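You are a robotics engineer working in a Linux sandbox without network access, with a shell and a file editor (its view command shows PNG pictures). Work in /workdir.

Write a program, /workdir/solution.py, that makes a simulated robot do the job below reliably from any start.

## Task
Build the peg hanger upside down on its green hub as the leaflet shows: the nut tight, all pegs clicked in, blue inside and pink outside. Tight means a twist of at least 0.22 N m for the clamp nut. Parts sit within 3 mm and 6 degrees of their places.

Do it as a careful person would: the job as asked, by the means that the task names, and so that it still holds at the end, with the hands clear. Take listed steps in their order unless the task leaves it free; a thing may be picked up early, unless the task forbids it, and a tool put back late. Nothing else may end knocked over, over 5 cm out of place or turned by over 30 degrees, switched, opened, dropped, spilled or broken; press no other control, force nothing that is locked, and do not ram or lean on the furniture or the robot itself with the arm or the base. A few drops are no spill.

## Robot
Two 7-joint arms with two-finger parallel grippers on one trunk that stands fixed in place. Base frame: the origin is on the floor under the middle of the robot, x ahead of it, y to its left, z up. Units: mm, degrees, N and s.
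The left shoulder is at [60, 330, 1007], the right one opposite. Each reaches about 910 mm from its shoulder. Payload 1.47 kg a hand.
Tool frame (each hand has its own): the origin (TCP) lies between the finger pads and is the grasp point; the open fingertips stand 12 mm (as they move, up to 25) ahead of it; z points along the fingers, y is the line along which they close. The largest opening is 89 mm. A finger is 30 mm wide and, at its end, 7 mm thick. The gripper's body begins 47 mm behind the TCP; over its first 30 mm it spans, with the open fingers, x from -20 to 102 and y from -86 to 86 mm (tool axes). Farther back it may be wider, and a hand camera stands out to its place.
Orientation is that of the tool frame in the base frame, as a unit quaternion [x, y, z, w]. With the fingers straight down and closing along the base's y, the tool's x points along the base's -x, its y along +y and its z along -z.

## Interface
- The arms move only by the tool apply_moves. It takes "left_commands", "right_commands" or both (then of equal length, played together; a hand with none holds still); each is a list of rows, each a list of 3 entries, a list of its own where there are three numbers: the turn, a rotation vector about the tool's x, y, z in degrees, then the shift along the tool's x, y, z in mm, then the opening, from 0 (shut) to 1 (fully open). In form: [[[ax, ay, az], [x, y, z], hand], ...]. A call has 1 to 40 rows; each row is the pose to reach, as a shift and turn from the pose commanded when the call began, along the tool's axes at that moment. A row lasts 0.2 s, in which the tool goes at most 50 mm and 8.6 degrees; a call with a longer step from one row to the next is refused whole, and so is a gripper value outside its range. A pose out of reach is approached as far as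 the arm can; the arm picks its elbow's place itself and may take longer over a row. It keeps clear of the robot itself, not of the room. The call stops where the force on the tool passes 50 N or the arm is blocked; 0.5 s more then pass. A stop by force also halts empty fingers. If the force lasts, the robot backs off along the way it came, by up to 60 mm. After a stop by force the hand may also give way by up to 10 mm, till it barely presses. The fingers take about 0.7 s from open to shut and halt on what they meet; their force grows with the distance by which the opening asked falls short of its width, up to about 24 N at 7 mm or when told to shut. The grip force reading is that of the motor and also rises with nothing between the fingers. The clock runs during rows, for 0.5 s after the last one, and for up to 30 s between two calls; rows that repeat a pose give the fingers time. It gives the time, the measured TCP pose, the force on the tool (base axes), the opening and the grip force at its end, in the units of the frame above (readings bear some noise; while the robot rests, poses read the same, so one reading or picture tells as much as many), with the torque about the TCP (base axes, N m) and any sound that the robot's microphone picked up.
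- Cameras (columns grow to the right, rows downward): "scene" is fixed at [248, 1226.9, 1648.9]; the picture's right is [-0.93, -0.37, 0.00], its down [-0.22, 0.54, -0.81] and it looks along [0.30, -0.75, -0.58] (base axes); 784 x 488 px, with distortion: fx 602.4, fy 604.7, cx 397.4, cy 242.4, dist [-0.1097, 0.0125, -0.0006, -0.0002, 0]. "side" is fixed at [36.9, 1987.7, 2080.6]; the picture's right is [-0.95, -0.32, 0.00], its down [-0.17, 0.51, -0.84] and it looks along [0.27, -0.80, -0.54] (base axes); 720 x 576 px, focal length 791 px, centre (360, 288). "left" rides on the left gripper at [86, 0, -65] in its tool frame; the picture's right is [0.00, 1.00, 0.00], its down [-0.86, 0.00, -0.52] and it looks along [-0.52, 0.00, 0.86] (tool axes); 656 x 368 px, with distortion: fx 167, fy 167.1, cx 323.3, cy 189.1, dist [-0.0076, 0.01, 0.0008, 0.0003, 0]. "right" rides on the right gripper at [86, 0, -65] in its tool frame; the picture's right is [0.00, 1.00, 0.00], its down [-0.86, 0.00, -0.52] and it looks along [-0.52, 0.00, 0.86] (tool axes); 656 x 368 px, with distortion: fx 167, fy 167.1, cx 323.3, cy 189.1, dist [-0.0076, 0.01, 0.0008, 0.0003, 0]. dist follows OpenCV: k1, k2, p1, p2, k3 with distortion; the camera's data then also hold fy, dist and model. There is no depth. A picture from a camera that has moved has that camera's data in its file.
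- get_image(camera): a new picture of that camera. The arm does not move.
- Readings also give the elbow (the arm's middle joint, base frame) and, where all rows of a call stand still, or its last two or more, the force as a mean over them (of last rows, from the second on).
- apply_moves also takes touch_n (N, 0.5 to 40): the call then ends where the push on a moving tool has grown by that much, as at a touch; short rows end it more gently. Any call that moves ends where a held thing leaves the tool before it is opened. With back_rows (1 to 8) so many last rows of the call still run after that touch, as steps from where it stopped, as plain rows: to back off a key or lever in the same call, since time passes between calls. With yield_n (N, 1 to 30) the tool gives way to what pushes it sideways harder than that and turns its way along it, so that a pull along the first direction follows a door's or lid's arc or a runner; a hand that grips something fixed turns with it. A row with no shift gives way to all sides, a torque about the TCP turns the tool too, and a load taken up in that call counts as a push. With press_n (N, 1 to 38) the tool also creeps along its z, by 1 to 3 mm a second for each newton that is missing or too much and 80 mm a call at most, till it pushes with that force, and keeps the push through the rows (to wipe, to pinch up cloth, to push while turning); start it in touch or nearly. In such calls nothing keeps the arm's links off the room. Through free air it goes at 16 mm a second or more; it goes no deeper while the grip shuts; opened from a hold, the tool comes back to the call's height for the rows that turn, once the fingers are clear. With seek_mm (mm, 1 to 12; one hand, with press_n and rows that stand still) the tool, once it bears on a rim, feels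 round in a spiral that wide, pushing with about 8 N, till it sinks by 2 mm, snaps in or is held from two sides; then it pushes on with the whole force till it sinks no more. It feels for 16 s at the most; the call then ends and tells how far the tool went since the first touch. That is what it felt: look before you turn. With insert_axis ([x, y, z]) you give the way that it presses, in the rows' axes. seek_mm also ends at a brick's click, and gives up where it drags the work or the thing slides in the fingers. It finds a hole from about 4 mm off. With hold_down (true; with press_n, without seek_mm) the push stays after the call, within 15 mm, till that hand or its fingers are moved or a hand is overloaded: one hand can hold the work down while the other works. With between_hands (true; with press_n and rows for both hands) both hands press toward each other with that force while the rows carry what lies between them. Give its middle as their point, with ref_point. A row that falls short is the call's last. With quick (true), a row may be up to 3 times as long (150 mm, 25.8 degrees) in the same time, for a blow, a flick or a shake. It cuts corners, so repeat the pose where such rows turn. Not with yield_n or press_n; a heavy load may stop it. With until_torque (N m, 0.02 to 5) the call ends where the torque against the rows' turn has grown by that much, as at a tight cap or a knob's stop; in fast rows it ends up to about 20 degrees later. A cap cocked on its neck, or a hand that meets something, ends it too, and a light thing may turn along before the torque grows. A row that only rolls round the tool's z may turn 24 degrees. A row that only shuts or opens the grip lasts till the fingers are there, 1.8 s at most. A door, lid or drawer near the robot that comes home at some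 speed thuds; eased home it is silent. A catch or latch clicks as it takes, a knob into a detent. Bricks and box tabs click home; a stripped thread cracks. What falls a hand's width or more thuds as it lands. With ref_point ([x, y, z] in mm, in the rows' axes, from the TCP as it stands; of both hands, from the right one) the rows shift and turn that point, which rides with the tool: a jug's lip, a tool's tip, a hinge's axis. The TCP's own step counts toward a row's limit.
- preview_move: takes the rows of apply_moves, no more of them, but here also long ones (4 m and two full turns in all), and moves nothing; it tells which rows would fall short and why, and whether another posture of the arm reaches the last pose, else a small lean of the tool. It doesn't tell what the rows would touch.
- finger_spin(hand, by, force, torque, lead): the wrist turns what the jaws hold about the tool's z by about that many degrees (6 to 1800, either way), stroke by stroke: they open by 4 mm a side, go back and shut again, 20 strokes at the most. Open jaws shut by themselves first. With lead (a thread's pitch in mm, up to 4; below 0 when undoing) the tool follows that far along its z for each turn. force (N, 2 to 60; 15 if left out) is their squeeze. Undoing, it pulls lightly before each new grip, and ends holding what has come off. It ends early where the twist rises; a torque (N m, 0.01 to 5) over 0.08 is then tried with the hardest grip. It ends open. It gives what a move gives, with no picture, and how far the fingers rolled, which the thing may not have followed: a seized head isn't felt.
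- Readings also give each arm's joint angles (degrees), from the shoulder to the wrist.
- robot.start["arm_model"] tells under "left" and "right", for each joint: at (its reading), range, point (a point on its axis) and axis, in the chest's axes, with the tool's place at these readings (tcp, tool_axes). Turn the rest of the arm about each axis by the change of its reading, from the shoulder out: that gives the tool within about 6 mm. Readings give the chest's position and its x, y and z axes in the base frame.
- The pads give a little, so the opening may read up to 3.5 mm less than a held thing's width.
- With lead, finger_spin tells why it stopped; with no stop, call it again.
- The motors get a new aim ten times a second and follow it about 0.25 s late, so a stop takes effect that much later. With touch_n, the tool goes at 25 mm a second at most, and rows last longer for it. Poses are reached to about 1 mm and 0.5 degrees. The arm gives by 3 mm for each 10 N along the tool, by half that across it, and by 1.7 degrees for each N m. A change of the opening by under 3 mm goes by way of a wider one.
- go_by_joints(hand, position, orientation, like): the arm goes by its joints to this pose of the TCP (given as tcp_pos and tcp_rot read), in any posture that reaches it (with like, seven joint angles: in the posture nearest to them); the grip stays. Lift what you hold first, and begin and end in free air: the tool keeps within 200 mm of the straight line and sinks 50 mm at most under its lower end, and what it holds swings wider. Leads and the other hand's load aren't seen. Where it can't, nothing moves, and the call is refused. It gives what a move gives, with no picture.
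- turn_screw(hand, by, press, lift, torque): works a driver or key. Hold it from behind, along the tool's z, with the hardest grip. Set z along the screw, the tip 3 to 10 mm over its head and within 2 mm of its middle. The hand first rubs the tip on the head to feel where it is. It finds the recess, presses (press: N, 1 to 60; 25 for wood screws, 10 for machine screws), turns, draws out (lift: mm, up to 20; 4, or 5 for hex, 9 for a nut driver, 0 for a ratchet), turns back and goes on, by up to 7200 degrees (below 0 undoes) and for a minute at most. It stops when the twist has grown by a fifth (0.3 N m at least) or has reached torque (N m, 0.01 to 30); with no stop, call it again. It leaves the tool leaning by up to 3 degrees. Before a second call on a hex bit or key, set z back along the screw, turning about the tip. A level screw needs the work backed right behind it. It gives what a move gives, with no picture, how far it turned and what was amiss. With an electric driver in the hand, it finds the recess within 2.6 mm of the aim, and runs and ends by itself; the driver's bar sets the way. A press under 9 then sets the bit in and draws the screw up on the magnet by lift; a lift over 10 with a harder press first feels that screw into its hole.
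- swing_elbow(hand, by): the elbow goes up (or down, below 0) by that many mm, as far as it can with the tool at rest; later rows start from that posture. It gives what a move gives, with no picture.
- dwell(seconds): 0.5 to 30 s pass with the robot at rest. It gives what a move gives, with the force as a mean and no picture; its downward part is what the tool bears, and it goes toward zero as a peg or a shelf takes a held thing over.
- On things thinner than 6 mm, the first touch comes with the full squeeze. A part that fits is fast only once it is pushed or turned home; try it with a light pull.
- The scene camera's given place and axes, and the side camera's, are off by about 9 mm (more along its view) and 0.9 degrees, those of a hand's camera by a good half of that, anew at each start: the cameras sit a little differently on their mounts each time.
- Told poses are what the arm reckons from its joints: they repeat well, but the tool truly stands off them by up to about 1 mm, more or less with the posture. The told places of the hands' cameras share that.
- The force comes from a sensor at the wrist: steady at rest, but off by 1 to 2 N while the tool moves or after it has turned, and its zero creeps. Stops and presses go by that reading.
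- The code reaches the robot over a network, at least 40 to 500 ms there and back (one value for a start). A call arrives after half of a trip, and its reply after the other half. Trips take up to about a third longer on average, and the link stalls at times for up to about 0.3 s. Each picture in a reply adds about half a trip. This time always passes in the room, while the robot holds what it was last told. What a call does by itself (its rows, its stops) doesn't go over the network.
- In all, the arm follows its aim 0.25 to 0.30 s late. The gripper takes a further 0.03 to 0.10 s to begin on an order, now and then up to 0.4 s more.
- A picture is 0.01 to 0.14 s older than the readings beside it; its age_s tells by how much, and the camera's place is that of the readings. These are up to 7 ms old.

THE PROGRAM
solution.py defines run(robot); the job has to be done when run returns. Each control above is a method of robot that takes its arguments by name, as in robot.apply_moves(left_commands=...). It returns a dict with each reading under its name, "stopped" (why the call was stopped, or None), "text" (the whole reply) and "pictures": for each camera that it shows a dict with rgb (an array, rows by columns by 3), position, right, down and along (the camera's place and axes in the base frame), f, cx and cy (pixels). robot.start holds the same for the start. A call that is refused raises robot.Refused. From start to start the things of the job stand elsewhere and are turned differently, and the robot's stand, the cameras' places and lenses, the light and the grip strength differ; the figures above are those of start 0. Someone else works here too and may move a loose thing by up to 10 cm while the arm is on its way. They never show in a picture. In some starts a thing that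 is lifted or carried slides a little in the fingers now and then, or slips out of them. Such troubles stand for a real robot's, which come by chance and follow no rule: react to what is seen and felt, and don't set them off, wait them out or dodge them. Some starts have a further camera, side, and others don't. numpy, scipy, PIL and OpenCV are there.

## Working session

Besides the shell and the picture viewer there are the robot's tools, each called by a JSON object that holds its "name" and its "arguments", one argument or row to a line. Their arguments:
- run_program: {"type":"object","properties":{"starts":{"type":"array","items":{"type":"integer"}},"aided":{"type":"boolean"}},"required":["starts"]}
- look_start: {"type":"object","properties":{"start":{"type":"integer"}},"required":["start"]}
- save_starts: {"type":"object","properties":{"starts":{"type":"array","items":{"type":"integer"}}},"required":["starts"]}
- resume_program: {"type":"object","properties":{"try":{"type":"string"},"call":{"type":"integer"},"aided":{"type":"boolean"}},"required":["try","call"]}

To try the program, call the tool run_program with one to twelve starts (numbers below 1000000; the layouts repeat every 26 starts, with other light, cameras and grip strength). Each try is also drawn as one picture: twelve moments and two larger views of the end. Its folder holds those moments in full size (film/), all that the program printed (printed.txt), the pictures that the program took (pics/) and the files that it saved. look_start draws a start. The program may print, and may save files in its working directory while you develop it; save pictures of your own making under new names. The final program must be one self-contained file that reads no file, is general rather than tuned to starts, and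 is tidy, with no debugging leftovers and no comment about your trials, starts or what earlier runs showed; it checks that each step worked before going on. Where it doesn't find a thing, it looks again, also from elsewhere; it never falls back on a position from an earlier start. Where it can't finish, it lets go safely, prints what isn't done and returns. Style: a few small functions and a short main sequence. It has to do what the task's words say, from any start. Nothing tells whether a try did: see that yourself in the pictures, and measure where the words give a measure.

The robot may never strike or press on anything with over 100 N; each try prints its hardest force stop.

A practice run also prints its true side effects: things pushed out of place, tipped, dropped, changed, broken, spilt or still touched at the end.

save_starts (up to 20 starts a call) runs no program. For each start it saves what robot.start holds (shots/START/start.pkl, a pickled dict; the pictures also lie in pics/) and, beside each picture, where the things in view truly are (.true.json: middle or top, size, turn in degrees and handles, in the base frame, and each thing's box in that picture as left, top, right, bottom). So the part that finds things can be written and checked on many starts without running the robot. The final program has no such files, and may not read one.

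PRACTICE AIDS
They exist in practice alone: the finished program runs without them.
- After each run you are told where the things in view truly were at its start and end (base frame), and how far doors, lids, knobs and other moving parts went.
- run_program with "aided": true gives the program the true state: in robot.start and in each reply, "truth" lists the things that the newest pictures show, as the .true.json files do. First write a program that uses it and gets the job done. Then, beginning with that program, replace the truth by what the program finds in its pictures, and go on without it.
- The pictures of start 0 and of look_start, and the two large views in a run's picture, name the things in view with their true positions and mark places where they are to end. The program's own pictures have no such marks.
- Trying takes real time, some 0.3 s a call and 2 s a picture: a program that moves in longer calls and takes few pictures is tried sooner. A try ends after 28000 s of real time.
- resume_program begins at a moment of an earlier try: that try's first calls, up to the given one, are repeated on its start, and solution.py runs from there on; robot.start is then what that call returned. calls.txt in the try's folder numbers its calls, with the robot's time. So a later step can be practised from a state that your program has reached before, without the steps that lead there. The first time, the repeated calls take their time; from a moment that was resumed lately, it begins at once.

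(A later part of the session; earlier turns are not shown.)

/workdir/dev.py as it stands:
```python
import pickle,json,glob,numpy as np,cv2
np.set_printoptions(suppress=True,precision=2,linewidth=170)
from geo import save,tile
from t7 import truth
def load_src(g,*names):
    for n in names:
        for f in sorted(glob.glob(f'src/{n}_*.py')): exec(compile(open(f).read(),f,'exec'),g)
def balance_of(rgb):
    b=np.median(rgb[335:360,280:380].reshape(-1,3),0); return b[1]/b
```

```bash
cd /workdir; cat src/g_plan.py src/h_steps.py
```

```text
# ---------------------------------------------------------------- planning

class Hold:
    """How a part is held that rests in a certain way.

    A grip is a cost and a frame on the part that lies back mm ahead of the TCP. A slant is a cost, a swivel,
    a roll and an opening: the hand comes down turned by so much, and the closing fingers turn the part into
    the grip. The hand takes a last look from hover mm over a pick, and goes straight for clear mm over a goal.
    """

    def __init__(self, rest, grips, slants, width, spread, back=FINGERTIP, hover=28, clear=25):
        self.costs, self.frames = (np.array(column) for column in zip(*sorted(grips, key=lambda grip: grip[0])))
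        self.grips, self.slants, self.back, self.rest = self.frames @ shift(z=-back), sorted(slants), back, rest
        self.width, self.opening, self.hover, self.clear, self.spread = width, self.slants[0][3], hover, clear, spread

    def up(self, pose):
        return pose[:3, :3] @ self.rest[2, :3]

    def picks(self, pose, swivel, roll, opening):
        frames = pose @ self.frames
        frames[:, :3, :3] = turn(self.up(pose), swivel)[:3, :3] @ frames[:, :3, :3]
        return shift(*self.up(pose) * (opening / 2 + 4) * sine(roll)) @ frames @ turn(X, roll) @ shift(z=-self.back)


def both_ways(*angles):
    return sorted({sign * angle for angle in angles for sign in (1, -1)})


def lengthwise(rest, stations, width, swivels=(0, 15, 30)):
    """The hold of a long part that lies on the table; stations are costs and places along it, from its middle."""
    leans = [(tilt, 0) for tilt in both_ways(0, 12, 24, 36) + [48, 58]] + [(0, 4.5)]
    grips = [(cost + abs(tilt) / 8 + higher + 2 * (side == 0),
              inv(rest) @ flat(x, 0, 2.5 + 15 * sine(tilt) + higher, side) @ shift(13 * np.sign(tilt) * sine(tilt)) @ pointing(0, tilt))
             for cost, x in stations for side in (0, 180) for tilt, higher in leans]
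    slants = [(abs(swivel) / 4 + abs(roll) / 2, swivel, roll, {0: 28, 15: 36, 30: 48, 45: 64}[abs(swivel)])
              for swivel in both_ways(*swivels) for roll in both_ways(0, 5, 10)]
    return Hold(rest, grips, slants, width, (4 * (rest[2, 2] > 0.9), 3, 0, 0, 0, 2))


def nut_hold(rest, height, width):
    grips = [(tilt / 4, inv(rest) @ shift(z=height + 15 * sine(tilt)) @ pointing(0, tilt)) for tilt in range(0, 51, 10)]
    slants = [(abs(swivel) / 90, swivel, 0, width + 13) for swivel in range(-180, 180, 15)]
    return Hold(rest, grips, slants, width, (4, 4, 0, 0, 0, 0), hover=32, clear=17)


def peg_holds(upright, *others):
    grips = [(abs(z - 54) / 5 + abs(tilt) / 8, shift(z=z) @ pointing(side, tilt))
             for z in (47, 54, 62, 72) for side in (0, 180) for tilt in both_ways(0, 8, 16, 24, 32) + [40, 48]]
    slants = [(abs(swivel) / 4, swivel, 0, 26 + abs(swivel) // 5) for swivel in both_ways(0, 15, 30)]
    stations = [(1, -22), (0, -14), (30, -2), (30, 12), (30, 26)]
    return [Hold(upright, grips, slants, 12, (0.25, 1, 0, 0, 0, 0), back=0, hover=60, clear=55)] + [
        lengthwise(rest, stations, width) for rest, width in zip(others, (13, 13, 17, 17))]


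# One hold for each way of resting. Only an upright one sets a part in its place; from the others it changes hands.
HOLDS = {"arm": [lengthwise(RESTS["arm"][0], [(abs(x - 52) / 20 + max(x - 102, 0) / 4, x - 66.5) for x in [*range(2, 133, 10), 137, 142]], 18, (0, 15, 30, 45))] +
                [lengthwise(rest, [(abs(abs(x) - 45) / 10, x) for x in range(-65, 66, 10)], width)
                 for rest, width in zip(RESTS["arm"][1:], (13, 13, 18))],
         "nut": [nut_hold(RESTS["nut"][0], 6.5, 33), nut_hold(RESTS["nut"][1], 12, 72)],
         **{colour: peg_holds(*RESTS[colour]) for colour in SOCKETS}}
RISE, HAND_OVER, SET_ASIDE = 80, 20, 40
EXITS = [(np.zeros(2), 0)] + [(way * ring(heading)[:2], yaw) for yaw in (0, 25, -25, 50, -50)
                              for way in range(20, 121, 20) for heading in range(0, 360, 30)]

# A goal is a place on a host part: its pose in the host's frame, and the (cost, yaw) turns that it allows.
Goal = namedtuple("Goal", "host offset turns")
Pick = namedtuple("Pick", "cost hand part hold grip opening route")


def way_out(hand, part, lifted, grip, body, tops, floor):
    """The hand's route from just over a pick to free air; a part that lies under the jig is drawn out sideways."""
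    shape, tip = SHAPES[part.kind][::3], shift(*apply(lifted, FINGERTIP * Z))
    for way, yaw in EXITS:
        out = shift(*way) @ about(tip, turn(Z, yaw)) @ lifted
        if tops.room(out @ inv(grip), shape) > 0:
            line = lifted @ screw(np.linspace(0, unscrew(inv(lifted) @ out), 14))
            if not way.any() or (floor.room(line[3:] @ inv(grip), shape) > 0 and all(tops.room(pose, body) > 1.5 for pose in line[::-1])
                                 and hand.reaches(line, RISE - 15).all()):
                return [lifted, out, shift(z=RISE - 15) @ out]


def pick_options(bench, part, skipped=None):
    """The cheapest way to take a part up, for each hand and grip that has one."""
    hold, tops, floor, found = HOLDS[part.kind][part.rest()], bench.heights(part, skipped), bench.heights(part, skipped, under=45), {}
    up = hold.up(part.pose)
    descent = np.array([shift(*up * way) for way in np.linspace(0, hold.hover, 1 if up[2] > 0.999 else 4)])
    for hand, (cost, swivel, roll, opening) in itertools.product(bench.hands, hold.slants):
        todo = np.array([i for i in range(len(hold.grips)) if (hand, i) not in found], int)
        if len(hold.grips) - len(todo) > 40:
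            continue
        picks = hold.picks(part.pose, swivel, roll, opening)
        for i in todo[hand.reaches(picks[todo], RISE)]:
            if tops.room(descent @ picks[i], gripper(opening)) < 1:
                continue
            if swivel and part.kind == "arm":
                swept = about(shift(*place(part.pose @ hold.frames[i])), turn(up, np.linspace(0, 0.9 * swivel, 7))) @ part.pose
                if floor.room(swept, SHAPES["arm"]) < -1:
                    continue
            route = way_out(hand, part, shift(*15 * up) @ picks[i], hold.grips[i], gripper(opening), tops, floor)
            if route:
                found[hand, i] = Pick(cost + hold.costs[i], hand, part, hold, hold.grips[i], opening, np.array([picks[i], *route]))
    return found


def place_options(bench, name, goal, skipped=None):
    """The cheapest turn of a goal, as (cost, offset), for each hand and grip that can put a part there."""
    hold, tops, found = HOLDS[name][0], bench.heights(skipped), {}
    usable = np.arange(1 if name == "nut" else len(hold.grips))
    for hand, (cost, yaw) in itertools.product(bench.hands, sorted(goal.turns)):
        todo = np.array([i for i in usable if (hand, i) not in found], int)
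        tools = goal.host.pose @ goal.offset @ turn(Z, yaw) @ hold.grips
        for i in todo[hand.reaches(tools[todo], hold.clear)]:
            if tops.room(tools[i], gripper(hold.opening)) > -2:
                found[hand, i] = cost, goal.offset @ turn(Z, yaw)
    return found


def cheapest(picks, places):
    """The cheapest (cost, pick, offset) that takes a part to a goal; offset is None if it has to be set aside first."""
    ways, takers = [(pick.cost + SET_ASIDE, pick, None) for pick in picks.values()], {hand: way for (hand, _), way in places.items()}
    for key, pick in picks.items():
        if pick.part.rest():
            ways += [(pick.cost + HAND_OVER, pick, way[1]) for hand, way in takers.items() if hand is not pick.hand and pick.cost < 30]
        elif key in places:
            ways.append((pick.cost + places[key][0], pick, places[key][1]))
    return min(ways, key=lambda way: way[0], default=(1000, None, None))


def next_move(bench, name, picks, goals):
    """Shares the goals out among the loose parts, and gives the pick, the goal and the offset to begin with."""
    parts, places = list(picks), [place_options(bench, name, goal) for goal in goals]
    ways = [[cheapest(picks[part], options) for options in places] for part in parts]
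    costs = np.reshape([[way[0] for way in row] for row in ways], (len(parts), len(goals)))
    pairs = [(i, j) for i, j in zip(*linear_sum_assignment(costs ** 1.5)) if ways[i][j][1]]
    if not pairs:
        raise Trouble(f"no {NAMES[name]} is found within reach")
    i, j = min(pairs, key=lambda pair: apart(parts[pair[0]].pose @ MIDDLES[name], bench.hub.pose) if name == "arm" else -costs[pair])
    return ways[i][j][1], goals[j], ways[i][j][2]


def pushes(part):
    """Pushes on a lying part, each as a point on it, a way, and the pose in which that should leave the part."""
    middle, half = part.pose @ MIDDLES[part.kind], {"arm": 76, "nut": 0}.get(part.kind, 40)
    for station, heading, length in itertools.product(both_ways(0, 0.6 * half, 0.95 * half), range(0, 360, 90 if half else 30), (20, 40, 70)):
        point, way = apply(middle, station * X) + (1 if part.kind == "arm" else -4) * Z, length * ring(bearing(middle[:3, 0]) + heading)
        swing = np.degrees(np.arctan(length * ring(heading)[1] * station / (station ** 2 + half ** 2 / 3 + 1)))
        if heading % 180 or not station:
            yield point, way, shift(*point + way) @ turn(Z, swing) @ shift(*-point) @ part.pose


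def push_route(bench, tops, own, point, way):
    """A hand and its route for a push with shut fingers: in along their length, and then the way itself."""
    def is_free(start, end):
        return not any(tops.hits(apply(pose, body)).any() for pose in np.linspace(end, start, 9))

    body, ahead, backs = gripper(0), ring(bearing(way)), np.arange(0, 120, 2)
    for tilt, yaw in itertools.product((0, 15, 30, -30, 45, 55, 63), sorted(range(0, 360, 15), key=lambda yaw: -sine(yaw))):
        tool = flat(*point, bearing(way) + yaw) @ pointing(0, tilt) @ shift(15 * np.sign(tilt), 0, -FINGERTIP)
        touching = (own.over(apply(tool, body[body[:, 2] > -16]) - backs[:, None, None] * ahead) < 1.5).any(1)
        start = shift(*-ahead * backs[touching].max(initial=0)) @ tool
        for back, hand in itertools.product((30, 60, 100, 150) if is_free(start, shift(*way + 6 * ahead) @ start) else (), bench.hands):
            route = np.array([start @ shift(z=-back), start, shift(*way + 6 * ahead) @ start])
            if min(tops.room(route[0], body), own.room(route[0], body)) > 3 and is_free(*route[:2]) and hand.reaches(route, 40).all():
                return hand, route


def best_push(bench, part):
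    """A push into the open, as a hand, its route and the part's pose after it; if possible one that frees the part at once."""
    def helps(pose):
        return (crowding(pose) < 0.96 * crowding(part.pose) and max(rubs(pose), rubs((pose + part.pose) / 2)) <= rubs(part.pose) + 0.05
                and bench.from_edge(apply(pose, shape)).min() > 15 and bench.is_open(apply(pose, shape)).all())

    tops, own, shape = bench.heights(part), Heights(part.points(), bench.table - 9), SHAPES[part.kind][::3]
    tall = ndimage.gaussian_filter(np.float32(tops.tops > bench.table + 45), 25)
    crowding = lambda pose: np.quantile(tall[tops.cells(apply(pose, shape))], 0.2)
    rubs = lambda pose: tops.hits(apply(shift(z=2) @ pose, shape)).mean()
    routes = ((push_route(bench, tops, own, point, way), pose)
              for point, way, pose in sorted(pushes(part), key=lambda push: crowding(push[2])) if helps(pose))
    found = itertools.islice(((*route, pose) for route, pose in routes if route), 8)
    return max(found, key=lambda push: min(len(pick_options(bench, Part(part.kind, push[2]), part)), 20), default=None)


def resting_places(bench, hand):
    """Stacks of poses at which the held part could rest: empty holes of the rack for an upright peg, else the table."""
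    if hand.hold is HOLDS[hand.held.kind][0] and hand.held.kind in SOCKETS:
        return [hole @ turn(Z, both_ways(0, 30, 150) + [180]) for hole in bench.holes
                if all(apart(hole, part.pose) > 10 for part in bench.parts if part is not hand.held)]
    spots = plane(place(bench.hub.pose)[:2], (200, 500), bench.table, 40).reshape(-1, 3)
    spots = spots[bench.from_edge(spots) > np.ptp(SHAPES[hand.held.kind], axis=0).max() / 2 + 30]
    return [shift(*spot) @ turn(Z, np.arange(0, 360, 20)) @ hand.hold.rest
            for spot in sorted(spots, key=lambda spot: spot[0] + 0.5 * abs(spot[1] - hand.pose[1, 3] / 2))]


def free_spot(bench, hand, goals):
    """A pose at which the held part can be put down, and best be taken on to one of the goals."""
    part, tops = hand.held, bench.heights(hand.held)
    margin, lift = (20, 2) if hand.hold.back else (0, STEM + 1)
    around = np.array([shift(*margin * ring(heading)[:2], lift) for heading in range(0, 360, 60)])
    places, found = [place_options(bench, part.kind, goal, part) for goal in goals], []
    for poses in resting_places(bench, hand):
        for pose in poses[hand.reaches(poses @ hand.grip, RISE)]:
            if (tops.room(around @ pose, SHAPES[part.kind]) > 0
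                    and tops.room(shift(z=1 - lift) @ around @ pose @ hand.grip, gripper(hand.hold.opening)) > 0):
                picks = pick_options(bench, Part(part.kind, pose), part)
                found.append((min((cheapest(picks, options)[0] for options in places), default=0), pose))
                break
        if found and (found[-1][0] % HAND_OVER < 5 and found[-1][0] < SET_ASIDE or len(found) > 20):
            break
    return min(found, key=lambda way: way[0], default=(0, None))[1]


def clearings(bench):
    """Places on the table between the arms, first the open ones, where a part that falls is easy to take up."""
    spots = plane((530, 30), (150, 450), bench.table, 60).reshape(-1, 3)
    room = np.minimum(KDTree(bench.fixed[:, :2]).query(spots[:, :2])[0], bench.from_edge(spots) - 40)
    return spots[np.argsort(abs(spots[:, 1]) / 20 - np.minimum(room, 110))]


def meeting_place(bench, giver, taker, grip):
    """A pose of the held part in free air at which the hands come to it from either side, as much from above as can be."""
    tops, across = bench.heights(giver.held), np.eye(4)
    across[:3, :3] = Rotation.align_vectors([giver.side * Y], [grip[:3, 2] - giver.grip[:3, 2]])[0].as_matrix()
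    turns = turn(Z, [0, 25, -25])[:, None] @ turn(Y, np.arange(0, 360, 20)) @ across @ shift(*-place(grip + giver.grip) / 2)
    turns = sorted(turns.reshape(-1, 4, 4), key=lambda pose: (pose @ (grip + giver.grip))[2, 2].round(1))[:30]
    for spot, z in itertools.product(clearings(bench), (120, 190, 260)):
        poses = shift(*spot + z * Z) @ turns
        for hand, tool in ((giver, giver.grip), (taker, grip)):
            poses = poses[hand.reaches(poses @ tool) & hand.reaches(poses @ tool @ shift(z=-120))]
        for pose in poses:
            if tops.room(pose @ giver.grip, giver.body()) > 30 and tops.room(pose @ grip, gripper(50)) > 30:
                return pose


def taking_over(bench, giver, goal):
    """The cheapest pick by which the other hand can take the held part on to a goal, and the goal's offset for it."""
< truncated lines 238-329 >
...nch, giver)
    pick, offset = taking_over(bench, giver, goal)
    if not pick:
        return giver, None
    taker, part, meeting = pick.hand, pick.part, pick.route[0] @ inv(pick.grip)
    meet(bench, giver, taker, meeting, pick.route[-1], pick.opening)
    note("taking over", "taker", place(pick.grip), pick.grip[:3, 2], "giver", place(giver.grip), giver.grip[:3, 2])
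    seen, part.pose = part.pose, meeting
    try:
        close_on(pick, seen)
        giver.held = None
        giver.move(opening=min(giver.width + 12, 89))
    finally:
        free = taker if giver.held else giver
        free.move(free.pose @ shift(z=-120), step=15)
    return taker, offset


def check_grip(bench, hand, picture):
    """Measures anew how an arm that is held upright sits between the pads."""
    part, pads = hand.held, hand.pose @ shift(z=15)
    if hand.hold is HOLDS["arm"][0]:
        guesses = [part.pose @ shift(way) for way in (0, -6, 6)] + list(about(pads, turn(Y, both_ways(5, 10, 15))) @ part.pose)
        seen, met = best_fit([bench.hide(picture, part)], guesses, PIECES["arm"], (3, 1, 1, 0, 1, 1), pads)
        note("in hand", unscrew(inv(pads) @ seen @ inv(part.pose) @ pads), met, part=seen, kind="arm")
        if np.sort(met[1:])[-2] > 0.6:
            hand.grip, part.pose = inv(seen) @ hand.pose, seen
    else:
        note("in hand", part.kind, part=part.pose, kind=part.kind)


def sight(bench, hand, tool, target):
    """The nearest pose over the tool's goal from which the camera sees past the fingers to a target."""
    def lean(points):
        return bearing((points - place(CAMERA))[..., [2, 0]] * [1, -1])

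    tops, body = bench.heights(hand.held), hand.body()
    for up, back in sorted(itertools.product((25, 40, 55, 90), range(0, 61, 10)), key=sum):
        poses = np.array([shift(*-way * ring(bearing(tool[:3, 0]))[:2], up) @ tool for way in (back, 0)])
        if (lean(apply(inv(poses[0]), target)) < lean(body[body[:, 2] > -46]).min() - 5
                and hand.reaches(poses).all() and tops.room(poses, body) > 3):
            return poses
    return [shift(z=hand.hold.clear) @ tool] * 2


def aim_at_hub(bench, hand, goal, offset):
    """Brings the held part just over its goal and measures both; gives the tool's pose that would seat it."""
    tool = goal.host.pose @ offset @ hand.grip
    bench.travel(hand, shift(z=hand.hold.clear) @ tool, shift(z=min(hand.hold.clear, 20)) @ tool)
    picture = hand.picture()
    check_grip(bench, hand, picture)
    hub, met = measure([bench.hide(picture, goal.host)], goal.host.pose, PIECES["hub"], (0.7, 0.7, 0, 0, 0, 0))
    note("host", unscrew(inv(goal.host.pose) @ hub), met)
    return hub @ offset @ hand.grip


def aim_at_socket(bench, hand, goal, offset):
    """Measures a socket from close by and brings the held peg over it; gives the tool's pose that would seat it."""
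    socket = goal.host.pose @ goal.offset
    look, above = sight(bench, hand, goal.host.pose @ offset @ hand.grip, apply(socket, STEM * Z))
    bench.travel(hand, look)
    picture = hand.picture()
    check_grip(bench, hand, picture)
    seen, met = best_fit([bench.hide(picture, goal.host)], [socket @ shift(y=way) for way in (0, 3, -3, 6, -6)], PIECES["socket"], (2, 2, 0, 0, 0, 0))
    note("socket", unscrew(inv(socket) @ seen), met, place(look) - place(goal.host.pose @ offset @ hand.grip))
    if met[0] > 0.5:
        goal.host.pose = seen @ inv(goal.offset)
    tool = goal.host.pose @ offset @ hand.grip
    hand.move(above, shift(z=15) @ tool, step=10)
    return tool


def over(hand, tool):
    return hand.pose[2, 3] - tool[2, 3]


def seat_arm(bench, hand, goal, offset):
    """Lowers the arm's root hole onto its pin."""
    tool = aim_at_hub(bench, hand, goal, offset)
    hand.move(shift(z=14) @ tool, shift(z=-1) @ tool, step=2, touch_n=3)
    if over(hand, tool) > 2.5:
        hand.press(3, seek_mm=3)
    if over(hand, tool) > 5.5:
        return False
    hand.move(tool, step=1, touch_n=8)
    return True


def seat_nut(bench, hand, goal, offset):
    """Sets the nut on the stud and screws it down till it is tight."""
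    tool = aim_at_hub(bench, hand, goal, offset)
    hand.move(shift(z=14) @ tool, tool, step=2, touch_n=3)
    if over(hand, tool) > 10.5:
        hand.press(3, seek_mm=3)
    if over(hand, tool) > 10.5:
        return False
    nut, hand.held, way, stopped = hand.held, None, over(hand, tool), None
    while way > -8 and not stopped:
        if hand.width > hand.hold.width + 8:
            hand.move(shift(*place(tool) + max(way, 1) * Z - place(hand.pose)) @ hand.pose, opening=hand.width, step=2, touch_n=3)
        reply = hand.robot.finger_spin(hand=hand.name, by=720, force=20, torque=TIGHT, lead=PITCH)
        stopped, way = hand.read(reply), way - PITCH * reply["fingers rolled"] / 360
    if way > 3 or "rose to the torque" not in hand.text:
        raise Trouble("the nut doesn't come down tight")
    hand.held = nut
    return True


def seat_peg(bench, hand, goal, offset):
    """Pushes the peg into its socket till it clicks."""
    tool, hand.sound = aim_at_socket(bench, hand, goal, offset), None
    hand.move(shift(z=11) @ tool, shift(z=-5) @ tool, step=1, touch_n=5)
    if hand.sound != "snap" and over(hand, tool) > 4:
        hand.press(4, seek_mm=4)
    for force in (7, 12):
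        if hand.sound != "snap" and over(hand, tool) < 4:
            hand.press(force, rest=5)
    return hand.sound == "snap"


SEAT = {"arm": seat_arm, "nut": seat_nut, "blue": seat_peg, "pink": seat_peg}


def set_aside(bench, hand, goals=()):
    """Puts the held part down, an upright peg into the rack, where it can be taken with a better grip."""
    part, spot = hand.held, free_spot(bench, hand, goals)
    if spot is None:
        raise Trouble(f"there is no room to put the {part.name} down")
    bench.travel(hand, shift(z=RISE) @ spot @ hand.grip)
    hand.move(shift(z=20) @ spot @ hand.grip, step=5, touch_n=8)
    check_grip(bench, hand, hand.picture())
    tool = spot @ hand.grip
    hand.move(shift(z=13) @ tool, shift(z=-6) @ tool, step=2, touch_n=3)
    if not hand.hold.back and over(hand, tool) > 4:
        hand.press(3, seek_mm=5)
    part.pose = spot
    let_go(hand)


def sits(bench, part, pictures):
    """Measures a mounted part, which may have turned a little with the hub; tells whether it is in its place."""
    if part.kind == "nut":
        return from_above(pictures, apply(part.pose, place(SPOKES @ shift(28, 0, 4))), "green").mean() > 0.4
    guesses = about(bench.hub.pose, turn(Z, [0, 2.5, -2.5])) @ part.pose
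    spread = (1, 1, 1, 0, 0, 1) if part.kind == "arm" else (1, 1, 0, 0, 0, 0)
    pictures = [bench.hide(picture, part) for picture in pictures]
    seen, met = best_fit(pictures, guesses, PIECES[part.kind], spread)
    note("sits", part.kind, len(pictures), unscrew(inv(part.pose) @ seen), met, part.kind == "arm" and round(bosses(pictures, seen), 1), part=seen, kind=part.kind)
    if not is_there(part, met) or seen[2, 3] > part.pose[2, 3] + 3.5 or apart(seen, part.pose) > (4 if part.kind == "arm" else 9):
        return False
    if part.kind == "arm":
        part.pose = shift(z=part.pose[2, 3] - seen[2, 3]) @ seen
    return part.kind != "arm" or bosses(pictures, seen) >= 0


def inspect(bench, parts):
    """Looks at mounted parts from several sides; those that aren't in their places count as loose again."""
    for views in CHECK_VIEWS:
        pictures = [bench.view(bench.nearest(bench.hub), place(bench.hub.pose), *view) for view in views]
        parts = [part for part in parts if not sits(bench, part, pictures)]
        if not parts:
            return
    for part in parts:
        part.mounted = False
    raise Trouble(f"a {parts[0].name} isn't in its place")


def deliver(bench, hand, goal, offset):
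    """Seats the held part at its goal, lets go and looks whether it sits there; a peg that pops out counts as loose."""
    part, hand.sound = hand.held, None
    for attempt in range(3):
        if attempt:
            look_in_hand(bench, hand)
        if SEAT[part.kind](bench, hand, goal, offset):
            part.pose = goal.host.pose @ offset
            let_go(hand)
            part.mounted = hand.sound != "pop"
            return sits(bench, part, [hand.picture()]) or inspect(bench, [part])
        hand.move(shift(z=20) @ hand.pose, step=10)
    raise Trouble(f"the {part.name} doesn't go into its place")


def empty_hands(bench):
    for hand in bench.hands:
        if hand.held:
            try:
                look_in_hand(bench, hand)
                set_aside(bench, hand)
            except Trouble as trouble:
                print(f"While putting a part down: {trouble}.")


def press_home(bench, peg):
    """Presses with shut fingertips on a peg that stands in its socket unclicked."""
    top, tops = apply(peg.pose, 80 * Z), bench.heights(peg)
    for yaw, tilt, hand in itertools.product((0, 90, 180, 270), (0, 20, 40), bench.hands):
        tool = flat(*top, bearing(top - hand.shoulder) + yaw) @ pointing(0, tilt) @ shift(15 * (tilt > 0), 0, -FINGERTIP)
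        if hand.reaches(tool, 25)[0] and tops.room(tool, gripper(0)) > 2:
            bench.travel(hand, shift(z=25) @ tool, opening=0)
            hand.move(shift(z=8) @ tool, shift(z=-3) @ tool, step=1, touch_n=5)
            hand.press(10, rest=5)
            note("pressed home", over(hand, tool), hand.sound)
            hand.move(shift(z=25) @ tool, step=15)
            peg.mounted = True
            return inspect(bench, [peg])
    raise Trouble(f"the {peg.name} can't be pressed home")


def nudge(bench, part, hand, route, pose):
    """Pushes a part that the fingers can't get round into the open, and finds it again."""
    note("NUDGE", part.kind, part.middle(), place(pose @ MIDDLES[part.kind]), hand.name, route[1][:3, 2], place(route[0]), place(route[1]), place(route[2]))
    hand.move(opening=0)
    bench.travel(hand, shift(z=40) @ route[0], route[0])
    if not hand.move(route[1], step=5, touch_n=4):
        hand.move(route[2], step=5, touch_n=10)
        hand.move(route[1], step=10)
    hand.move(route[0], step=10)
    part.pose = pose
    bench.find_again(part)


def move_on(bench, name, goals):
    """Takes one part to one of the goals, or at least to where it is easier to take."""
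    for part, goal in itertools.product(bench.loose(name), goals):
        if name in SOCKETS and part.off(goal.host.pose @ goal.offset) < 6:
            return press_home(bench, part)
    picks = {part: pick_options(bench, part) for part in bench.loose(name)}
    for part in picks:
        push = not picks[part] and (part.rest() or name not in SOCKETS) and best_push(bench, part)
        if push:
            return nudge(bench, part, *push)
    pick, goal, offset = next_move(bench, name, picks, goals)
    note("PLAN", name, pick=pick, goal=None if offset is None else goal.host.pose @ offset)
    hand, seen = pick.hand, last_look(bench, pick)
    if seen is None:
        return bench.find_again(pick.part)
    take(pick, seen)
    if offset is not None and hand.hold is not HOLDS[name][0]:
        hand, offset = hand_over(bench, hand, goal)
    if offset is None:
        return set_aside(bench, hand, goals)
    deliver(bench, hand, goal, offset)


def mount(bench, name, goals):
    """Fills all the goals with loose parts of one kind; gives up after some tries in a row that fill none."""
    history = []
    while len(history) < 30:
        mounted = [part for part in bench.parts if part.mounted and part.kind == name]
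        vacant = [goal for goal in goals if all(apart(part.pose, goal.host.pose @ goal.offset) > 20 for part in mounted)]
        history.append(len(vacant))
        if history[-9:] == [len(vacant)] * 9:
            break
        try:
            if not vacant:
                return inspect(bench, mounted)
            move_on(bench, name, vacant)
        except Trouble as trouble:
            print(f"Looking again: {trouble}.")
            note("TROUBLE", trouble)
            empty_hands(bench)
            bench.survey()
            note("survey", parts=bench.parts)
    raise Trouble(f"a {NAMES[name]} couldn't be fitted")


def straighten(bench, arm, pin):
    """Takes an arm to either end of the hub's play in the jig and back to the middle, which leaves it straight."""
    hold, options = HOLDS["arm"][0], place_options(bench, "arm", pin, arm)
    if not options:
        raise Trouble("an arm can't be reached to set it straight")
    hand, i = min(options, key=lambda key: hold.costs[key[1]] + abs(hold.frames[key[1], 0, 3] - 102) / 2)
    hand.hold, tool = hold, bench.hub.pose @ pin.offset @ hold.grips[i]
    note("straighten", hand.name, place(hold.frames[i]), tool[:3, 2])
    bench.travel(hand, shift(z=hold.clear) @ tool, opening=44)
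    if not hand.move(tool, step=4, touch_n=5):
        hand.move(opening=0)
        hand.move(*about(bench.hub.pose, turn(Z, [HUB_PLAY, -HUB_PLAY, 0])) @ tool, step=1, rest=2)
        arm.pose = bench.hub.pose @ pin.offset
    let_go(hand)


def align(bench, arms, pins):
    """Sets straight the arms that the nut has dragged askew."""
    pairs = [(arm, min(pins, key=lambda pin: arm.off(bench.hub.pose @ pin.offset))) for arm in arms]
    for _ in range(3):
        pictures = [bench.view(bench.nearest(bench.hub), place(bench.hub.pose), *view) for view in CHECK_VIEWS[0]]
        skewed = [(arm, pin) for arm, pin in pairs if sits(bench, arm, pictures) and arm.off(bench.hub.pose @ pin.offset) > 2.5]
        note("skew", np.array([arm.off(bench.hub.pose @ pin.offset) for arm, pin in pairs]))
        if not skewed:
            return
        for arm, pin in skewed:
            straighten(bench, arm, pin)


def build(bench):
    bench.survey(bench.find_hub())
    note("survey", unscrew(bench.hub.pose), [hand.mount for hand in bench.hands], parts=bench.parts)
    pins = [Goal(bench.hub, spoke @ shift(PIN_RADIUS), [(0, 0)]) for spoke in SPOKES]
    mount(bench, "arm", pins)
    arms = [part for part in bench.parts if part.mounted]
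    mount(bench, "nut", [Goal(bench.hub, shift(z=ARM_TOP), [(abs(yaw) / 90, yaw) for yaw in range(-180, 180, 15)])])
    turns = [(abs(yaw) / 3, yaw + side) for yaw in both_ways(0, 20, 45, 70) for side in (0, 180)]
    for colour, along in SOCKETS.items():
        align(bench, arms, pins)
        mount(bench, colour, [Goal(arm, shift(along, 0, BOSS_TOP - STEM), turns) for arm in arms])


def run(robot):
    bench = Bench(robot)
    try:
        build(bench)
        print("The peg hanger is built.")
    except (Trouble, robot.Refused) as trouble:
        missing = {name: count - sum(part.mounted and part.kind == name for part in bench.parts) for name, count in COUNTS.items()}
        print(f"Stopped: {trouble}. Not fitted:", ", ".join(f"{count} x {NAMES[name]}" for name, count in missing.items() if count))
        empty_hands(bench)
    bench.park(*bench.hands)
```

```bash
cd /workdir; sed -n 232,250p src/g_plan.py; sed -n 1,90p src/h_steps.py; cat tmp/spy.py; cat tmp/drop.py; cat tmp/short.py; cat sub.py
```

```text
            if tops.room(pose @ giver.grip, giver.body()) > 30 and tops.room(pose @ grip, gripper(50)) > 30:
                return pose


def taking_over(bench, giver, goal):
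    """The cheapest pick by which the other hand can take the held part on to a goal, and the goal's offset for it."""
    part, hold = giver.held, HOLDS[giver.held.kind][0]
    others, body = KDTree(apply(giver.grip, gripper(round(giver.width) + 12))), gripper(hold.opening)
    places = place_options(bench, part.kind, goal, part)
    for (taker, i), (_, offset) in sorted(places.items(), key=lambda way: way[1][0] + hold.costs[way[0][1]]):
        descent = np.array([shift(z=way) for way in (0, hold.hover / 2, hold.hover)]) @ hold.grips[i]
        if taker is not giver and all((others.query(apply(tool, body), distance_upper_bound=30)[0] > 4.5 - 0.08 * np.minimum(body[:, 2], 0)).all()
                                      for tool in descent):
            pose = meeting_place(bench, giver, taker, hold.grips[i])
            if pose is not None:
                return Pick(0, taker, part, hold, hold.grips[i], hold.opening, pose @ descent), offset
    return None, None


# ---------------------------------------------------------------- steps

TIGHT, PITCH, HUB_PLAY = 0.3, 1.25, 1.0


def close_on(pick, seen):
    """Comes down on a part that was just seen and shuts the fingers on it; gives the pick's route, moved with the part."""
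    hand, part, hold = pick.hand, pick.part, pick.hold
    route, part.pose = seen @ inv(part.pose) @ pick.route, seen
    hand.move(shift(*hold.up(seen) * (hold.hover - 8)) @ route[0], route[0], step=4, touch_n=5)
    if np.linalg.norm(place(hand.pose) - place(route[0])) > 4:
        raise Trouble("the fingers met something on their way down")
    hand.move(opening=0)
    if abs(hand.width - hold.width) > (6 if part.kind in SOCKETS else 3.5):
        hand.move(opening=min(max(pick.opening, hand.width + 10), 89))
        raise Trouble(f"the fingers didn't get hold of the {part.name}")
    hand.held, hand.hold, hand.grip = part, hold, pick.grip @ screw(unscrew(inv(route[0]) @ hand.pose) * [1, 0, 1, 0, 1, 0])
    return route


def last_look(bench, pick):
    """Brings the hand over a part and measures its pose; gives None if it doesn't seem to lie there as was thought."""
    hand, part, hold = pick.hand, pick.part, pick.hold
    hover = shift(*hold.up(part.pose) * hold.hover) @ pick.route[0]
    bench.travel(hand, shift(z=RISE - hold.hover) @ hover, hover, opening=pick.opening)
    pictures = [bench.hide(hand.picture(), part)]
    seen, met = best_fit(pictures, [part.pose], (SOLIDS if part.rest() else PIECES)[part.kind], hold.spread, part.pose @ inv(hold.rest))
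    note("last look", part.kind, unscrew(inv(part.pose) @ seen), met, part.kind == "arm" and round(bosses(pictures, seen), 1), part=seen, kind=part.kind)
    if is_there(part, met) and (part.kind != "arm" or part.seen_close or bosses(pictures, seen) >= 0):
        return seen


def take(pick, seen):
    """Grasps a part and lifts it into free air."""
    hand, part, hold = pick.hand, pick.part, pick.hold
    route = close_on(pick, seen)
    if part.kind in SOCKETS and part.rest():
        # The width tells better than a picture whether a peg lies flat or on its edge.
        hand.hold = min(HOLDS[part.kind][1:], key=lambda other: (abs(other.width - hand.width), other is not hold))
        hand.grip = inv(hand.hold.rest) @ hold.rest @ hand.grip
    if hand.move(*route[1:], step=10):
        raise Trouble(f"the {part.name} caught on something")


def let_go(hand):
    hand.held = None
    hand.move(opening=hand.hold.opening)
    hand.move(shift(z=hand.hold.clear) @ hand.pose, step=15)


def meet(bench, holder, other, pose, tool, opening):
    """Takes the held part to a pose, and the other hand from behind to a pose of its tool near by."""
    bench.travel(holder, pose @ holder.grip)
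    bench.swing(other, tool @ shift(z=-90))
    other.move(tool @ shift(z=-90), tool, opening=opening, step=15)


def look_in_hand(bench, hand):
    """Shows the held part to the other hand's camera, and measures how it has slid or swung between the pads."""
    part, other = hand.held, bench.other(hand)
    watching = hand.grip @ shift(z=25) @ turn(X, 90 * hand.side) @ shift(z=-125)
    pose = meeting_place(bench, hand, other, watching)
    if pose is None:
        return
    meet(bench, hand, other, pose, pose @ watching, 89)
    picture, pads = other.picture().without(apply(hand.pose, gripper(round(hand.width)))), hand.pose @ shift(z=15)
    slides = grid(range(-21, 22, 3), [0], range(-21, 22, 3), [0], range(-70, 71, 4), [0]).reshape(-1, 6)
    poses = about(pads, screw(slides)) @ part.pose
    rgb = picture.sample(apply(poses, SHAPES[part.kind][::5]))
    cover = ((2 * share(COLOURS[part.kind], rgb) - 1) * (rgb.max(-1) > 1)).mean(1) - abs(slides).sum(1) / 1000
    seen, met = best_fit([picture], [poses[cover.argmax()], part.pose], ALL_PIECES[part.kind], (3, 0, 3, 0, 3, 0), pads)
    note("shown", slides[cover.argmax()], round(cover.max(), 2), unscrew(inv(pads) @ seen @ inv(part.pose) @ pads), met, place(hand.pose), part=seen, kind=part.kind)
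    if met.max() > 0.2:
        hand.grip, part.pose = inv(seen) @ hand.pose, seen


def hand_over(bench, giver, goal):
    """Passes the held part to the other hand, if that can take it upright; gives the hand that has it and the goal's offset."""
    look_in_hand(bench, giver)
    pick, offset = taking_over(bench, giver, goal)
    if not pick:
        return giver, None
    taker, part, meeting = pick.hand, pick.part, pick.route[0] @ inv(pick.grip)
    meet(bench, giver, taker, meeting, pick.route[-1], pick.opening)
    note("taking over", "taker", place(pick.grip), pick.grip[:3, 2], "giver", place(giver.grip), giver.grip[:3, 2])
    seen, part.pose = part.pose, meeting
    try:
        close_on(pick, seen)

import pickle, time as _time, traceback
np.set_printoptions(suppress=True, precision=1, linewidth=200)
class Spy:
    """dev only: logs every call"""
    KNOWN = ('t:', 'left_', 'right_', 'chest', 'left joints', 'right joints')
    def __init__(s, robot):
        s.robot, s.start, s.n, s.out, s.pics, s.Refused = robot, robot.start, 0, open('trace.txt', 'w'), [], robot.Refused
        s.clock = _time.process_time(); s.truth = None; s.states = []; s.last = robot.start
    def note(s, *a): print('   #', *a, file=s.out, flush=True)
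    def __getattr__(s, name):
        def call(**k):
            cpu = _time.process_time() - s.clock
            hand = k.get('hand') or k.get('camera') or ('left' if 'left_commands' in k else 'right')
            rows = k.get(hand + '_commands')
            opts = {a: np.round(b, 2).tolist() for a, b in k.items() if a not in ('hand', 'camera', 'orientation', 'like', 'insert_axis', 'position') and 'commands' not in a}
            try: r = getattr(s.robot, name)(**k)
            except Exception as e:
                print('REFUSED', name, hand, k.get('position'), opts, e, file=s.out, flush=True); raise
            s.n += 1
            if name == 'get_image':
                s.truth = r.get('truth')
                s.pics.append(dict(n=s.n, hand=hand, pic=r['pictures'][hand], truth=r.get('truth'), state=_state()))
                print(s.n, 'pic', hand, len(s.pics) - 1, f'cpu {cpu:.1f}' if cpu > 1 else '', file=s.out, flush=True)
            else:
                extra = [l.split('; the commanded')[0].replace('the force on the tool changed by as much as was asked', 'TOUCH')[:200] for l in r['text'].split('\n') if not l.startswith(s.KNOWN)]
                if name == 'go_by_joints':
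                    dj = np.array(r[hand + '_joint angles']) - k['like']
                    if abs(dj).max() > 4: extra.append(f'JOINTS {dj.round().tolist()}')
                print(s.n, r.get('t'), name[:5], hand[0], f'{len(rows)}r' if rows else '', opts or '', r.get(hand + '_tcp_pos'), 'F', r.get(hand + '_ft_force'), 'w', r.get(hand + '_grip_width'), extra or '', f'cpu {cpu:.1f}' if cpu > 1 else '', file=s.out, flush=True)
            s.clock = _time.process_time()
            return r
        return call
BENCH = []
_init = Bench.__init__
def _init2(s, robot): _init(s, robot); BENCH.append(s)
Bench.__init__ = _init2
def _state():
    if not BENCH: return None
    b = BENCH[0]
    return dict(hub=b.hub and b.hub.pose, table=b.table, parts=[(p.kind, p.pose.copy(), p.mounted) for p in b.parts],
                hands=[dict(pose=h.pose, width=h.width, mount=h.mount, balance=h.balance, grip=h.grip, held=b.parts.index(h.held) if h.held in b.parts else None) for h in b.hands])
def _err(pose, kind):
    if not SPY.truth: return ''
    name, c = {'arm': ('hanger arm', (66.5, 0, 7)), 'nut': ('clamp nut', (0, 0, 11))}.get(kind, ('swivel peg', (0, 0, 40.3)))
    c = apply(pose, c); th = [t for t in SPY.truth if t['name'] == name]
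    if not th: return 'no truth'
    t = min(th, key=lambda t: np.linalg.norm(c - t['centre']))
    return f"ERR {c - t['centre']} yaw {(bearing(pose[:3, 0]) - t.get('yaw', 0) + 180) % 360 - 180:.1f} tilt {t.get('tilt')}"
def note(*a, part=None, kind=None, pick=None, goal=None, parts=None):
    a = [np.round(x, 2).tolist() if isinstance(x, np.ndarray) else x for x in a]
    if part is not None: a.append(_err(part, kind))
    if pick is not None:
        k = pick.hold; g = k.rest @ pick.grip; f = pick.grip @ shift(z=k.back); a += ['rest', pick.part.rest(), 'cost', round(pick.cost)]
        a += [pick.hand.name, 'at', place(pick.part.pose), 'grip', place(f), 'tilt', round(np.degrees(np.arcsin(g[0, 2]))), 'side', int(g[0, 0] < 0) * 180, 'slant', unscrew(pick.route[0] @ inv(pick.part.pose @ pick.grip))[3:], 'exit', place(pick.route[2]) - place(pick.route[1]), 'goal', None if goal is None else np.r_[place(goal), bearing(goal[:3, 0])]]
    if parts is not None: a += ['\n     ' + '; '.join(f"{p.kind} {p.middle()[:2].round().astype(int).tolist()}" for p in parts if not p.mounted)]
    if a[0] == "survey": import resource; a.insert(1, f"{resource.getrusage(0).ru_maxrss // 1000} MB")
    SPY.note(*a)
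def final_check():
    b = BENCH[0]
    if not SPY.truth or not b.hub: return
    hand = b.hands[1]
    b.view(hand, place(b.hub.pose), 0, 330, 0); T = SPY.truth; b.park(hand)
    hub = [t for t in T if "hub" in t["name"]]; c = np.array(hub[0]["centre"] if hub else place(b.hub.pose)); yaw = hub[0]["yaw"] + 90 if hub else 0
    rel = lambda t: np.array(t["centre"]) - c
    ang = lambda t: round((bearing(rel(t)) + 36) % 72 - 36, 1)
    pegs = [t for t in T if "peg" in t["name"] and abs(t["centre"][2] - 839.5) < 1.1]
    print("END hub", yaw if hub else None, "arms", sum("arm" in t["name"] and t["centre"][2] == 801 for t in T), "nut", [t["centre"][2] for t in T if "nut" in t["name"]], "pegs", len(pegs), "outer", [float(ang(t)) for t in pegs if np.hypot(*rel(t)[:2]) > 130], "tilt", max([t["tilt"] for t in pegs], default=0))
_run = run
def run(robot):
    global SPY
    SPY = Spy(robot)
    try:
        _run(SPY)
        final_check()
    except Exception: SPY.note(traceback.format_exc()); raise
    finally:
        if BENCH: pickle.dump(dict(fixed=BENCH[0].fixed.astype(np.float32), tall=getattr(BENCH[0], 'tall', None), outline=BENCH[0].outline), open('fixed.pkl', 'wb'))
        pickle.dump(SPY.pics, open('pics.pkl', 'wb'))

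# dev only: lets carried parts fall now and then, as real slips do
DROPS = dict(arm=0.3, nut=0.3, blue=0.2, pink=0.2)
_take, _hswing = take, Hand.swing
def _rng():
    if not hasattr(SPY, "_r") or callable(SPY._r):
        SPY.__dict__["_r"] = np.random.default_rng(int(abs(SPY.start["left_tcp_pos"][0] * 10 + SPY.start["right_tcp_pos"][1] * 1000) + SPY.start["pictures"]["left"]["f"] * 100))
    return SPY._r
def _fall(hand, ahead, step):
    note("DROP", hand.held.kind, place(hand.pose))
    hand.held = None
    hand.move(ahead, opening=hand.width + 25, step=step)
    hand.move(opening=0)
    raise Trouble("a part slipped out of the fingers")
def take(pick, seen):
    hand, rng = pick.hand, _rng()
    hand.fall_after = None
    if rng.random() < DROPS[pick.part.kind] and SPY.__dict__.get("falls", 0) < 3:
        SPY.__dict__["falls"] = SPY.__dict__.get("falls", 0) + 1
        if rng.random() < (0.15 if pick.part.kind in SOCKETS else 0.5):
            route = pick.route.copy()
            route[-1] = shift(z=-rng.uniform(0, 55)) @ route[-1]
            _take(pick._replace(route=route), seen)
            _fall(hand, shift(z=20) @ hand.pose, 10)
        _take(pick, seen)
        hand.fall_after = rng.uniform(0, 230)
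    else:
        _take(pick, seen)
def _swing(hand, goal):
    if hand.held and getattr(hand, "fall_after", None) is not None:
        way = np.linspace(hand.joints, goal, 50); poses = hand.forward(way)[0]
        run = np.r_[0, np.cumsum(np.linalg.norm(np.diff(place(poses), axis=0), axis=1))]
        k = int(np.clip(np.searchsorted(run, hand.fall_after), 1, 42)); hand.fall_after = None
        _hswing(hand, way[k])
        _fall(hand, poses[min(k + 5, 49)], 30)
    return _hswing(hand, goal)
Hand.swing = _swing

# dev only: more falls of arms and nut; stops after the first align and tries the nut's tightness
if int(abs(0)) == 0:
    _mount = mount
    def mount(bench, name, goals):
        if name != "blue":
            if name == "nut": SPY.__dict__["falls"] = min(SPY.__dict__.get("falls", 0), 1); DROPS["nut"] = 0.3 if abs(bench.hub.pose[0, 3] - 493) < 3 else 0.8
            return _mount(bench, name, goals)
        hand = bench.nearest(bench.hub); nut = [p for p in bench.parts if p.kind == "nut"][0]
        goal = Goal(bench.hub, shift(z=ARM_TOP), [(abs(yaw) / 90, yaw) for yaw in range(-180, 180, 15)])
        (hand, i), (c, off) = min(place_options(bench, "nut", goal, nut).items(), key=lambda w: w[1][0])
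        tool = bench.hub.pose @ off @ HOLDS["nut"][0].grips[0]
        def yaw():
            hand.picture(); return [(t["name"][:5], t["yaw"]) for t in SPY.truth if "nut" in t["name"] or "hub" in t["name"]]
        bench.travel(hand, shift(z=30) @ tool, opening=48); a = yaw()
        hand.move(tool, step=3, touch_n=4); hand.move(opening=0)
        r0 = SPY.dwell(seconds=0.5); p0 = hand.pose
        hand.move(*[hand.pose @ turn(Z, k) for k in np.arange(0.5, 15, 0.5)], until_torque=0.25)
        r1 = SPY.dwell(seconds=0.5); b = yaw()
        print("TIGHT", a, b, "turned", round(unscrew(inv(p0) @ hand.pose)[5], 1), "torque", round(r1[hand.name + "_ft_torque"][2] - r0[hand.name + "_ft_torque"][2], 2), "until" in hand.text or hand.text[-120:].split("\n")[-1][:60])
        hand.move(opening=48); hand.move(shift(z=40) @ hand.pose)
        raise Trouble("end of the experiment")
def sub(path, old, new, end=None):
    s=open(path).read()
    if end is not None:
        i=s.index(old); j=s.index(end,i) if end else len(s); s=s[:i]+new+s[j:]
    else:
        assert s.count(old)==1,(path,old,s.count(old)); s=s.replace(old,new)
    open(path,'w').write(s)
```

```bash
cd /workdir; cat rep.py; ls runs | tail -30; cat t52.py; grep -n "nut" runs/034*60*/trace.txt | head -20
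```

```text
# replay helper: pictures of a run with the program's state at that moment
from dev import *
load_src(globals(),'a','b','c','d','e','e2','f','g')
def note(*a,**k): pass
load_src(globals(),'h')
from off import overlay as _o
import off,time
class FH: pass
class Run:
    def __init__(s,name):
        s.dir='runs/'+name; s.P=pickle.load(open(s.dir+'/pics.pkl','rb')); s.F=pickle.load(open(s.dir+'/fixed.pkl','rb'))
        s.final=s.P[-1]['state']; f=s.F['fixed']; s.fixed=f
        if name[:3]=='021': n=len(JIG)+len(s.F['tall']); s.fixed=np.r_[f[:n],f[n:][f[n:,2]<760]]
        if s.F['outline'] is not None and s.F['outline'].ndim==3: s.F['outline']=ConvexHull(cv2.boxPoints(cv2.minAreaRect(s.F['outline'][:,0].astype(np.float32)))).equations
    def at(s,i):
        p=s.P[i]; st=p['state']; k=int(p['hand']=='right'); h=FH(); h.__dict__.update(st['hands'][k]); h.name=p['hand']
        h.balance,h.mount=s.final['hands'][k]['balance'],s.final['hands'][k]['mount']
        b=Bench.__new__(Bench); b.hub=Part('hub',s.final['hub']); b.table=s.final['table']; b.fixed=s.fixed; b.tall=s.F['tall']; b.outline=s.F['outline']; b.parts=[]
        for kind,pose,m in st['parts']: q=Part(kind,pose); q.mounted=m; b.parts.append(q)
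        h.held=None if h.held is None else b.parts[h.held]
        return b,h,Picture(p['pic'],h),p['truth']
def overlay(p,items,k=3,box=None,reach=1.2):
    off.PIECES,off.find_edges=PIECES,find_edges
    return _o(p,items,k,box,reach)
032_start20
032_start22
032_start23
032_start3
032_start7
032_start9
033_start55
033_start56
033_start58
033_start60
033_start63
033_start64
033_start65
033_start68
033_start69
033_start73
033_start75
033_start77
034_start58
034_start60
034_start64
034_start69
034_start75
034_start78
034_start79
034_start80
034_start81
034_start83
034_start85
034_start88
from rep import *
import sys
r=Run(sys.argv[1]); ims=[]
for i in map(int,sys.argv[2:]):
    im=np.clip(r.at(i)[2].raw*r.at(i)[2].balance*1.2,0,255).astype(np.uint8).copy(); cv2.putText(im,str(i),(3,14),0,.5,(255,255,0),1); ims.append(im)
save('tmp/a.png',tile(ims,3 if len(ims)>4 else 2))
109:     arm [636, 269]; arm [501, 368]; arm [607, 424]; arm [449, 213]; arm [405, 416]; nut [429, -125]; blue [431, -295]; blue [528, -295]; blue [575, -295]; blue [431, -235]; blue [527, -235]; pink [623, -295]; pink [623, -234]; pink [575, -234]; pink [479, -295]; pink [479, -234]
183:     arm [700, 271]; arm [501, 368]; arm [607, 424]; arm [405, 416]; nut [429, -125]; blue [575, -295]; blue [431, -295]; blue [527, -295]; blue [528, -235]; blue [431, -235]; pink [623, -295]; pink [623, -235]; pink [575, -235]; pink [479, -295]; pink [479, -235]
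263:     arm [525, 327]; arm [607, 424]; arm [405, 416]; nut [429, -125]; blue [575, -295]; blue [431, -295]; blue [527, -295]; blue [431, -235]; blue [528, -235]; pink [623, -295]; pink [623, -235]; pink [575, -234]; pink [479, -295]; pink [479, -235]
316:     arm [522, 324]; arm [405, 416]; arm [607, 424]; nut [429, -125]; blue [575, -295]; blue [431, -295]; blue [527, -295]; blue [431, -235]; blue [528, -235]; pink [623, -295]; pink [623, -234]; pink [575, -234]; pink [479, -295]; pink [480, -235]
389:     arm [609, 421]; arm [405, 416]; nut [429, -125]; blue [575, -295]; blue [431, -295]; blue [528, -295]; blue [431, -235]; blue [528, -235]; pink [623, -295]; pink [623, -234]; pink [575, -234]; pink [479, -295]; pink [480, -235]
457:   # PLAN nut rest 0 cost 0 left at [ 429.3 -124.9  720.4] grip [0.  0.  6.5] tilt 0 side 0 slant [  0.   0. -15.] exit [0. 0. 0.] goal [542.5  50.5 805.9   0. ]
462:   # last look nut [0.24, 0.66, 0.0, 0.0, 0.0, 0.0] [0.81, 0.5] False ERR [-0.5  0.8  0.4] yaw 44.0 tilt 0
468:   # DROP nut [530.7, 24.3, 876.0]
579:   # coarse nut 0.77 ERR [ 0.7 -0.6 -0.2] yaw -6.7 tilt 16
600:     blue [432, -295]; blue [575, -295]; blue [528, -295]; blue [528, -235]; blue [431, -235]; pink [575, -235]; pink [623, -295]; pink [479, -295]; pink [623, -235]; pink [479, -235]; nut [530, 16]
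601:   # PLAN nut rest 0 cost 0 left at [530.7  17.6 812. ] grip [0.  0.  6.5] tilt 0 side 0 slant [-0.  0.  0.] exit [0. 0. 0.] goal None
608:   # last look nut [-0.26, 0.11, 0.0, 0.0, -0.0, 0.0] [0.44, 0.56] False ERR [-0.   1.   0.7] yaw -69.1 tilt 16
615:   # DROP nut [439.2, -113.9, 842.9]
656:     nut [432, -118]; blue [575, -295]; blue [431, -295]; blue [527, -295]; blue [528, -235]; blue [431, -235]; pink [623, -295]; pink [623, -234]; pink [575, -234]; pink [479, -295]; pink [479, -235]
657:   # PLAN nut rest 0 cost 0 left at [ 432.1 -118.   720.4] grip [0.  0.  6.5] tilt 0 side 0 slant [  0.   0. -15.] exit [0. 0. 0.] goal [542.5  50.5 805.9   0. ]
664:   # last look nut [0.29, 0.69, 0.0, 0.0, 0.0, 0.0] [0.83, 0.56] False ERR [-0.6  0.7  0.4] yaw -122.0 tilt 0
672:   # in hand nut ERR [-0.5  0.4  4.7] yaw -144.0 tilt 0
```

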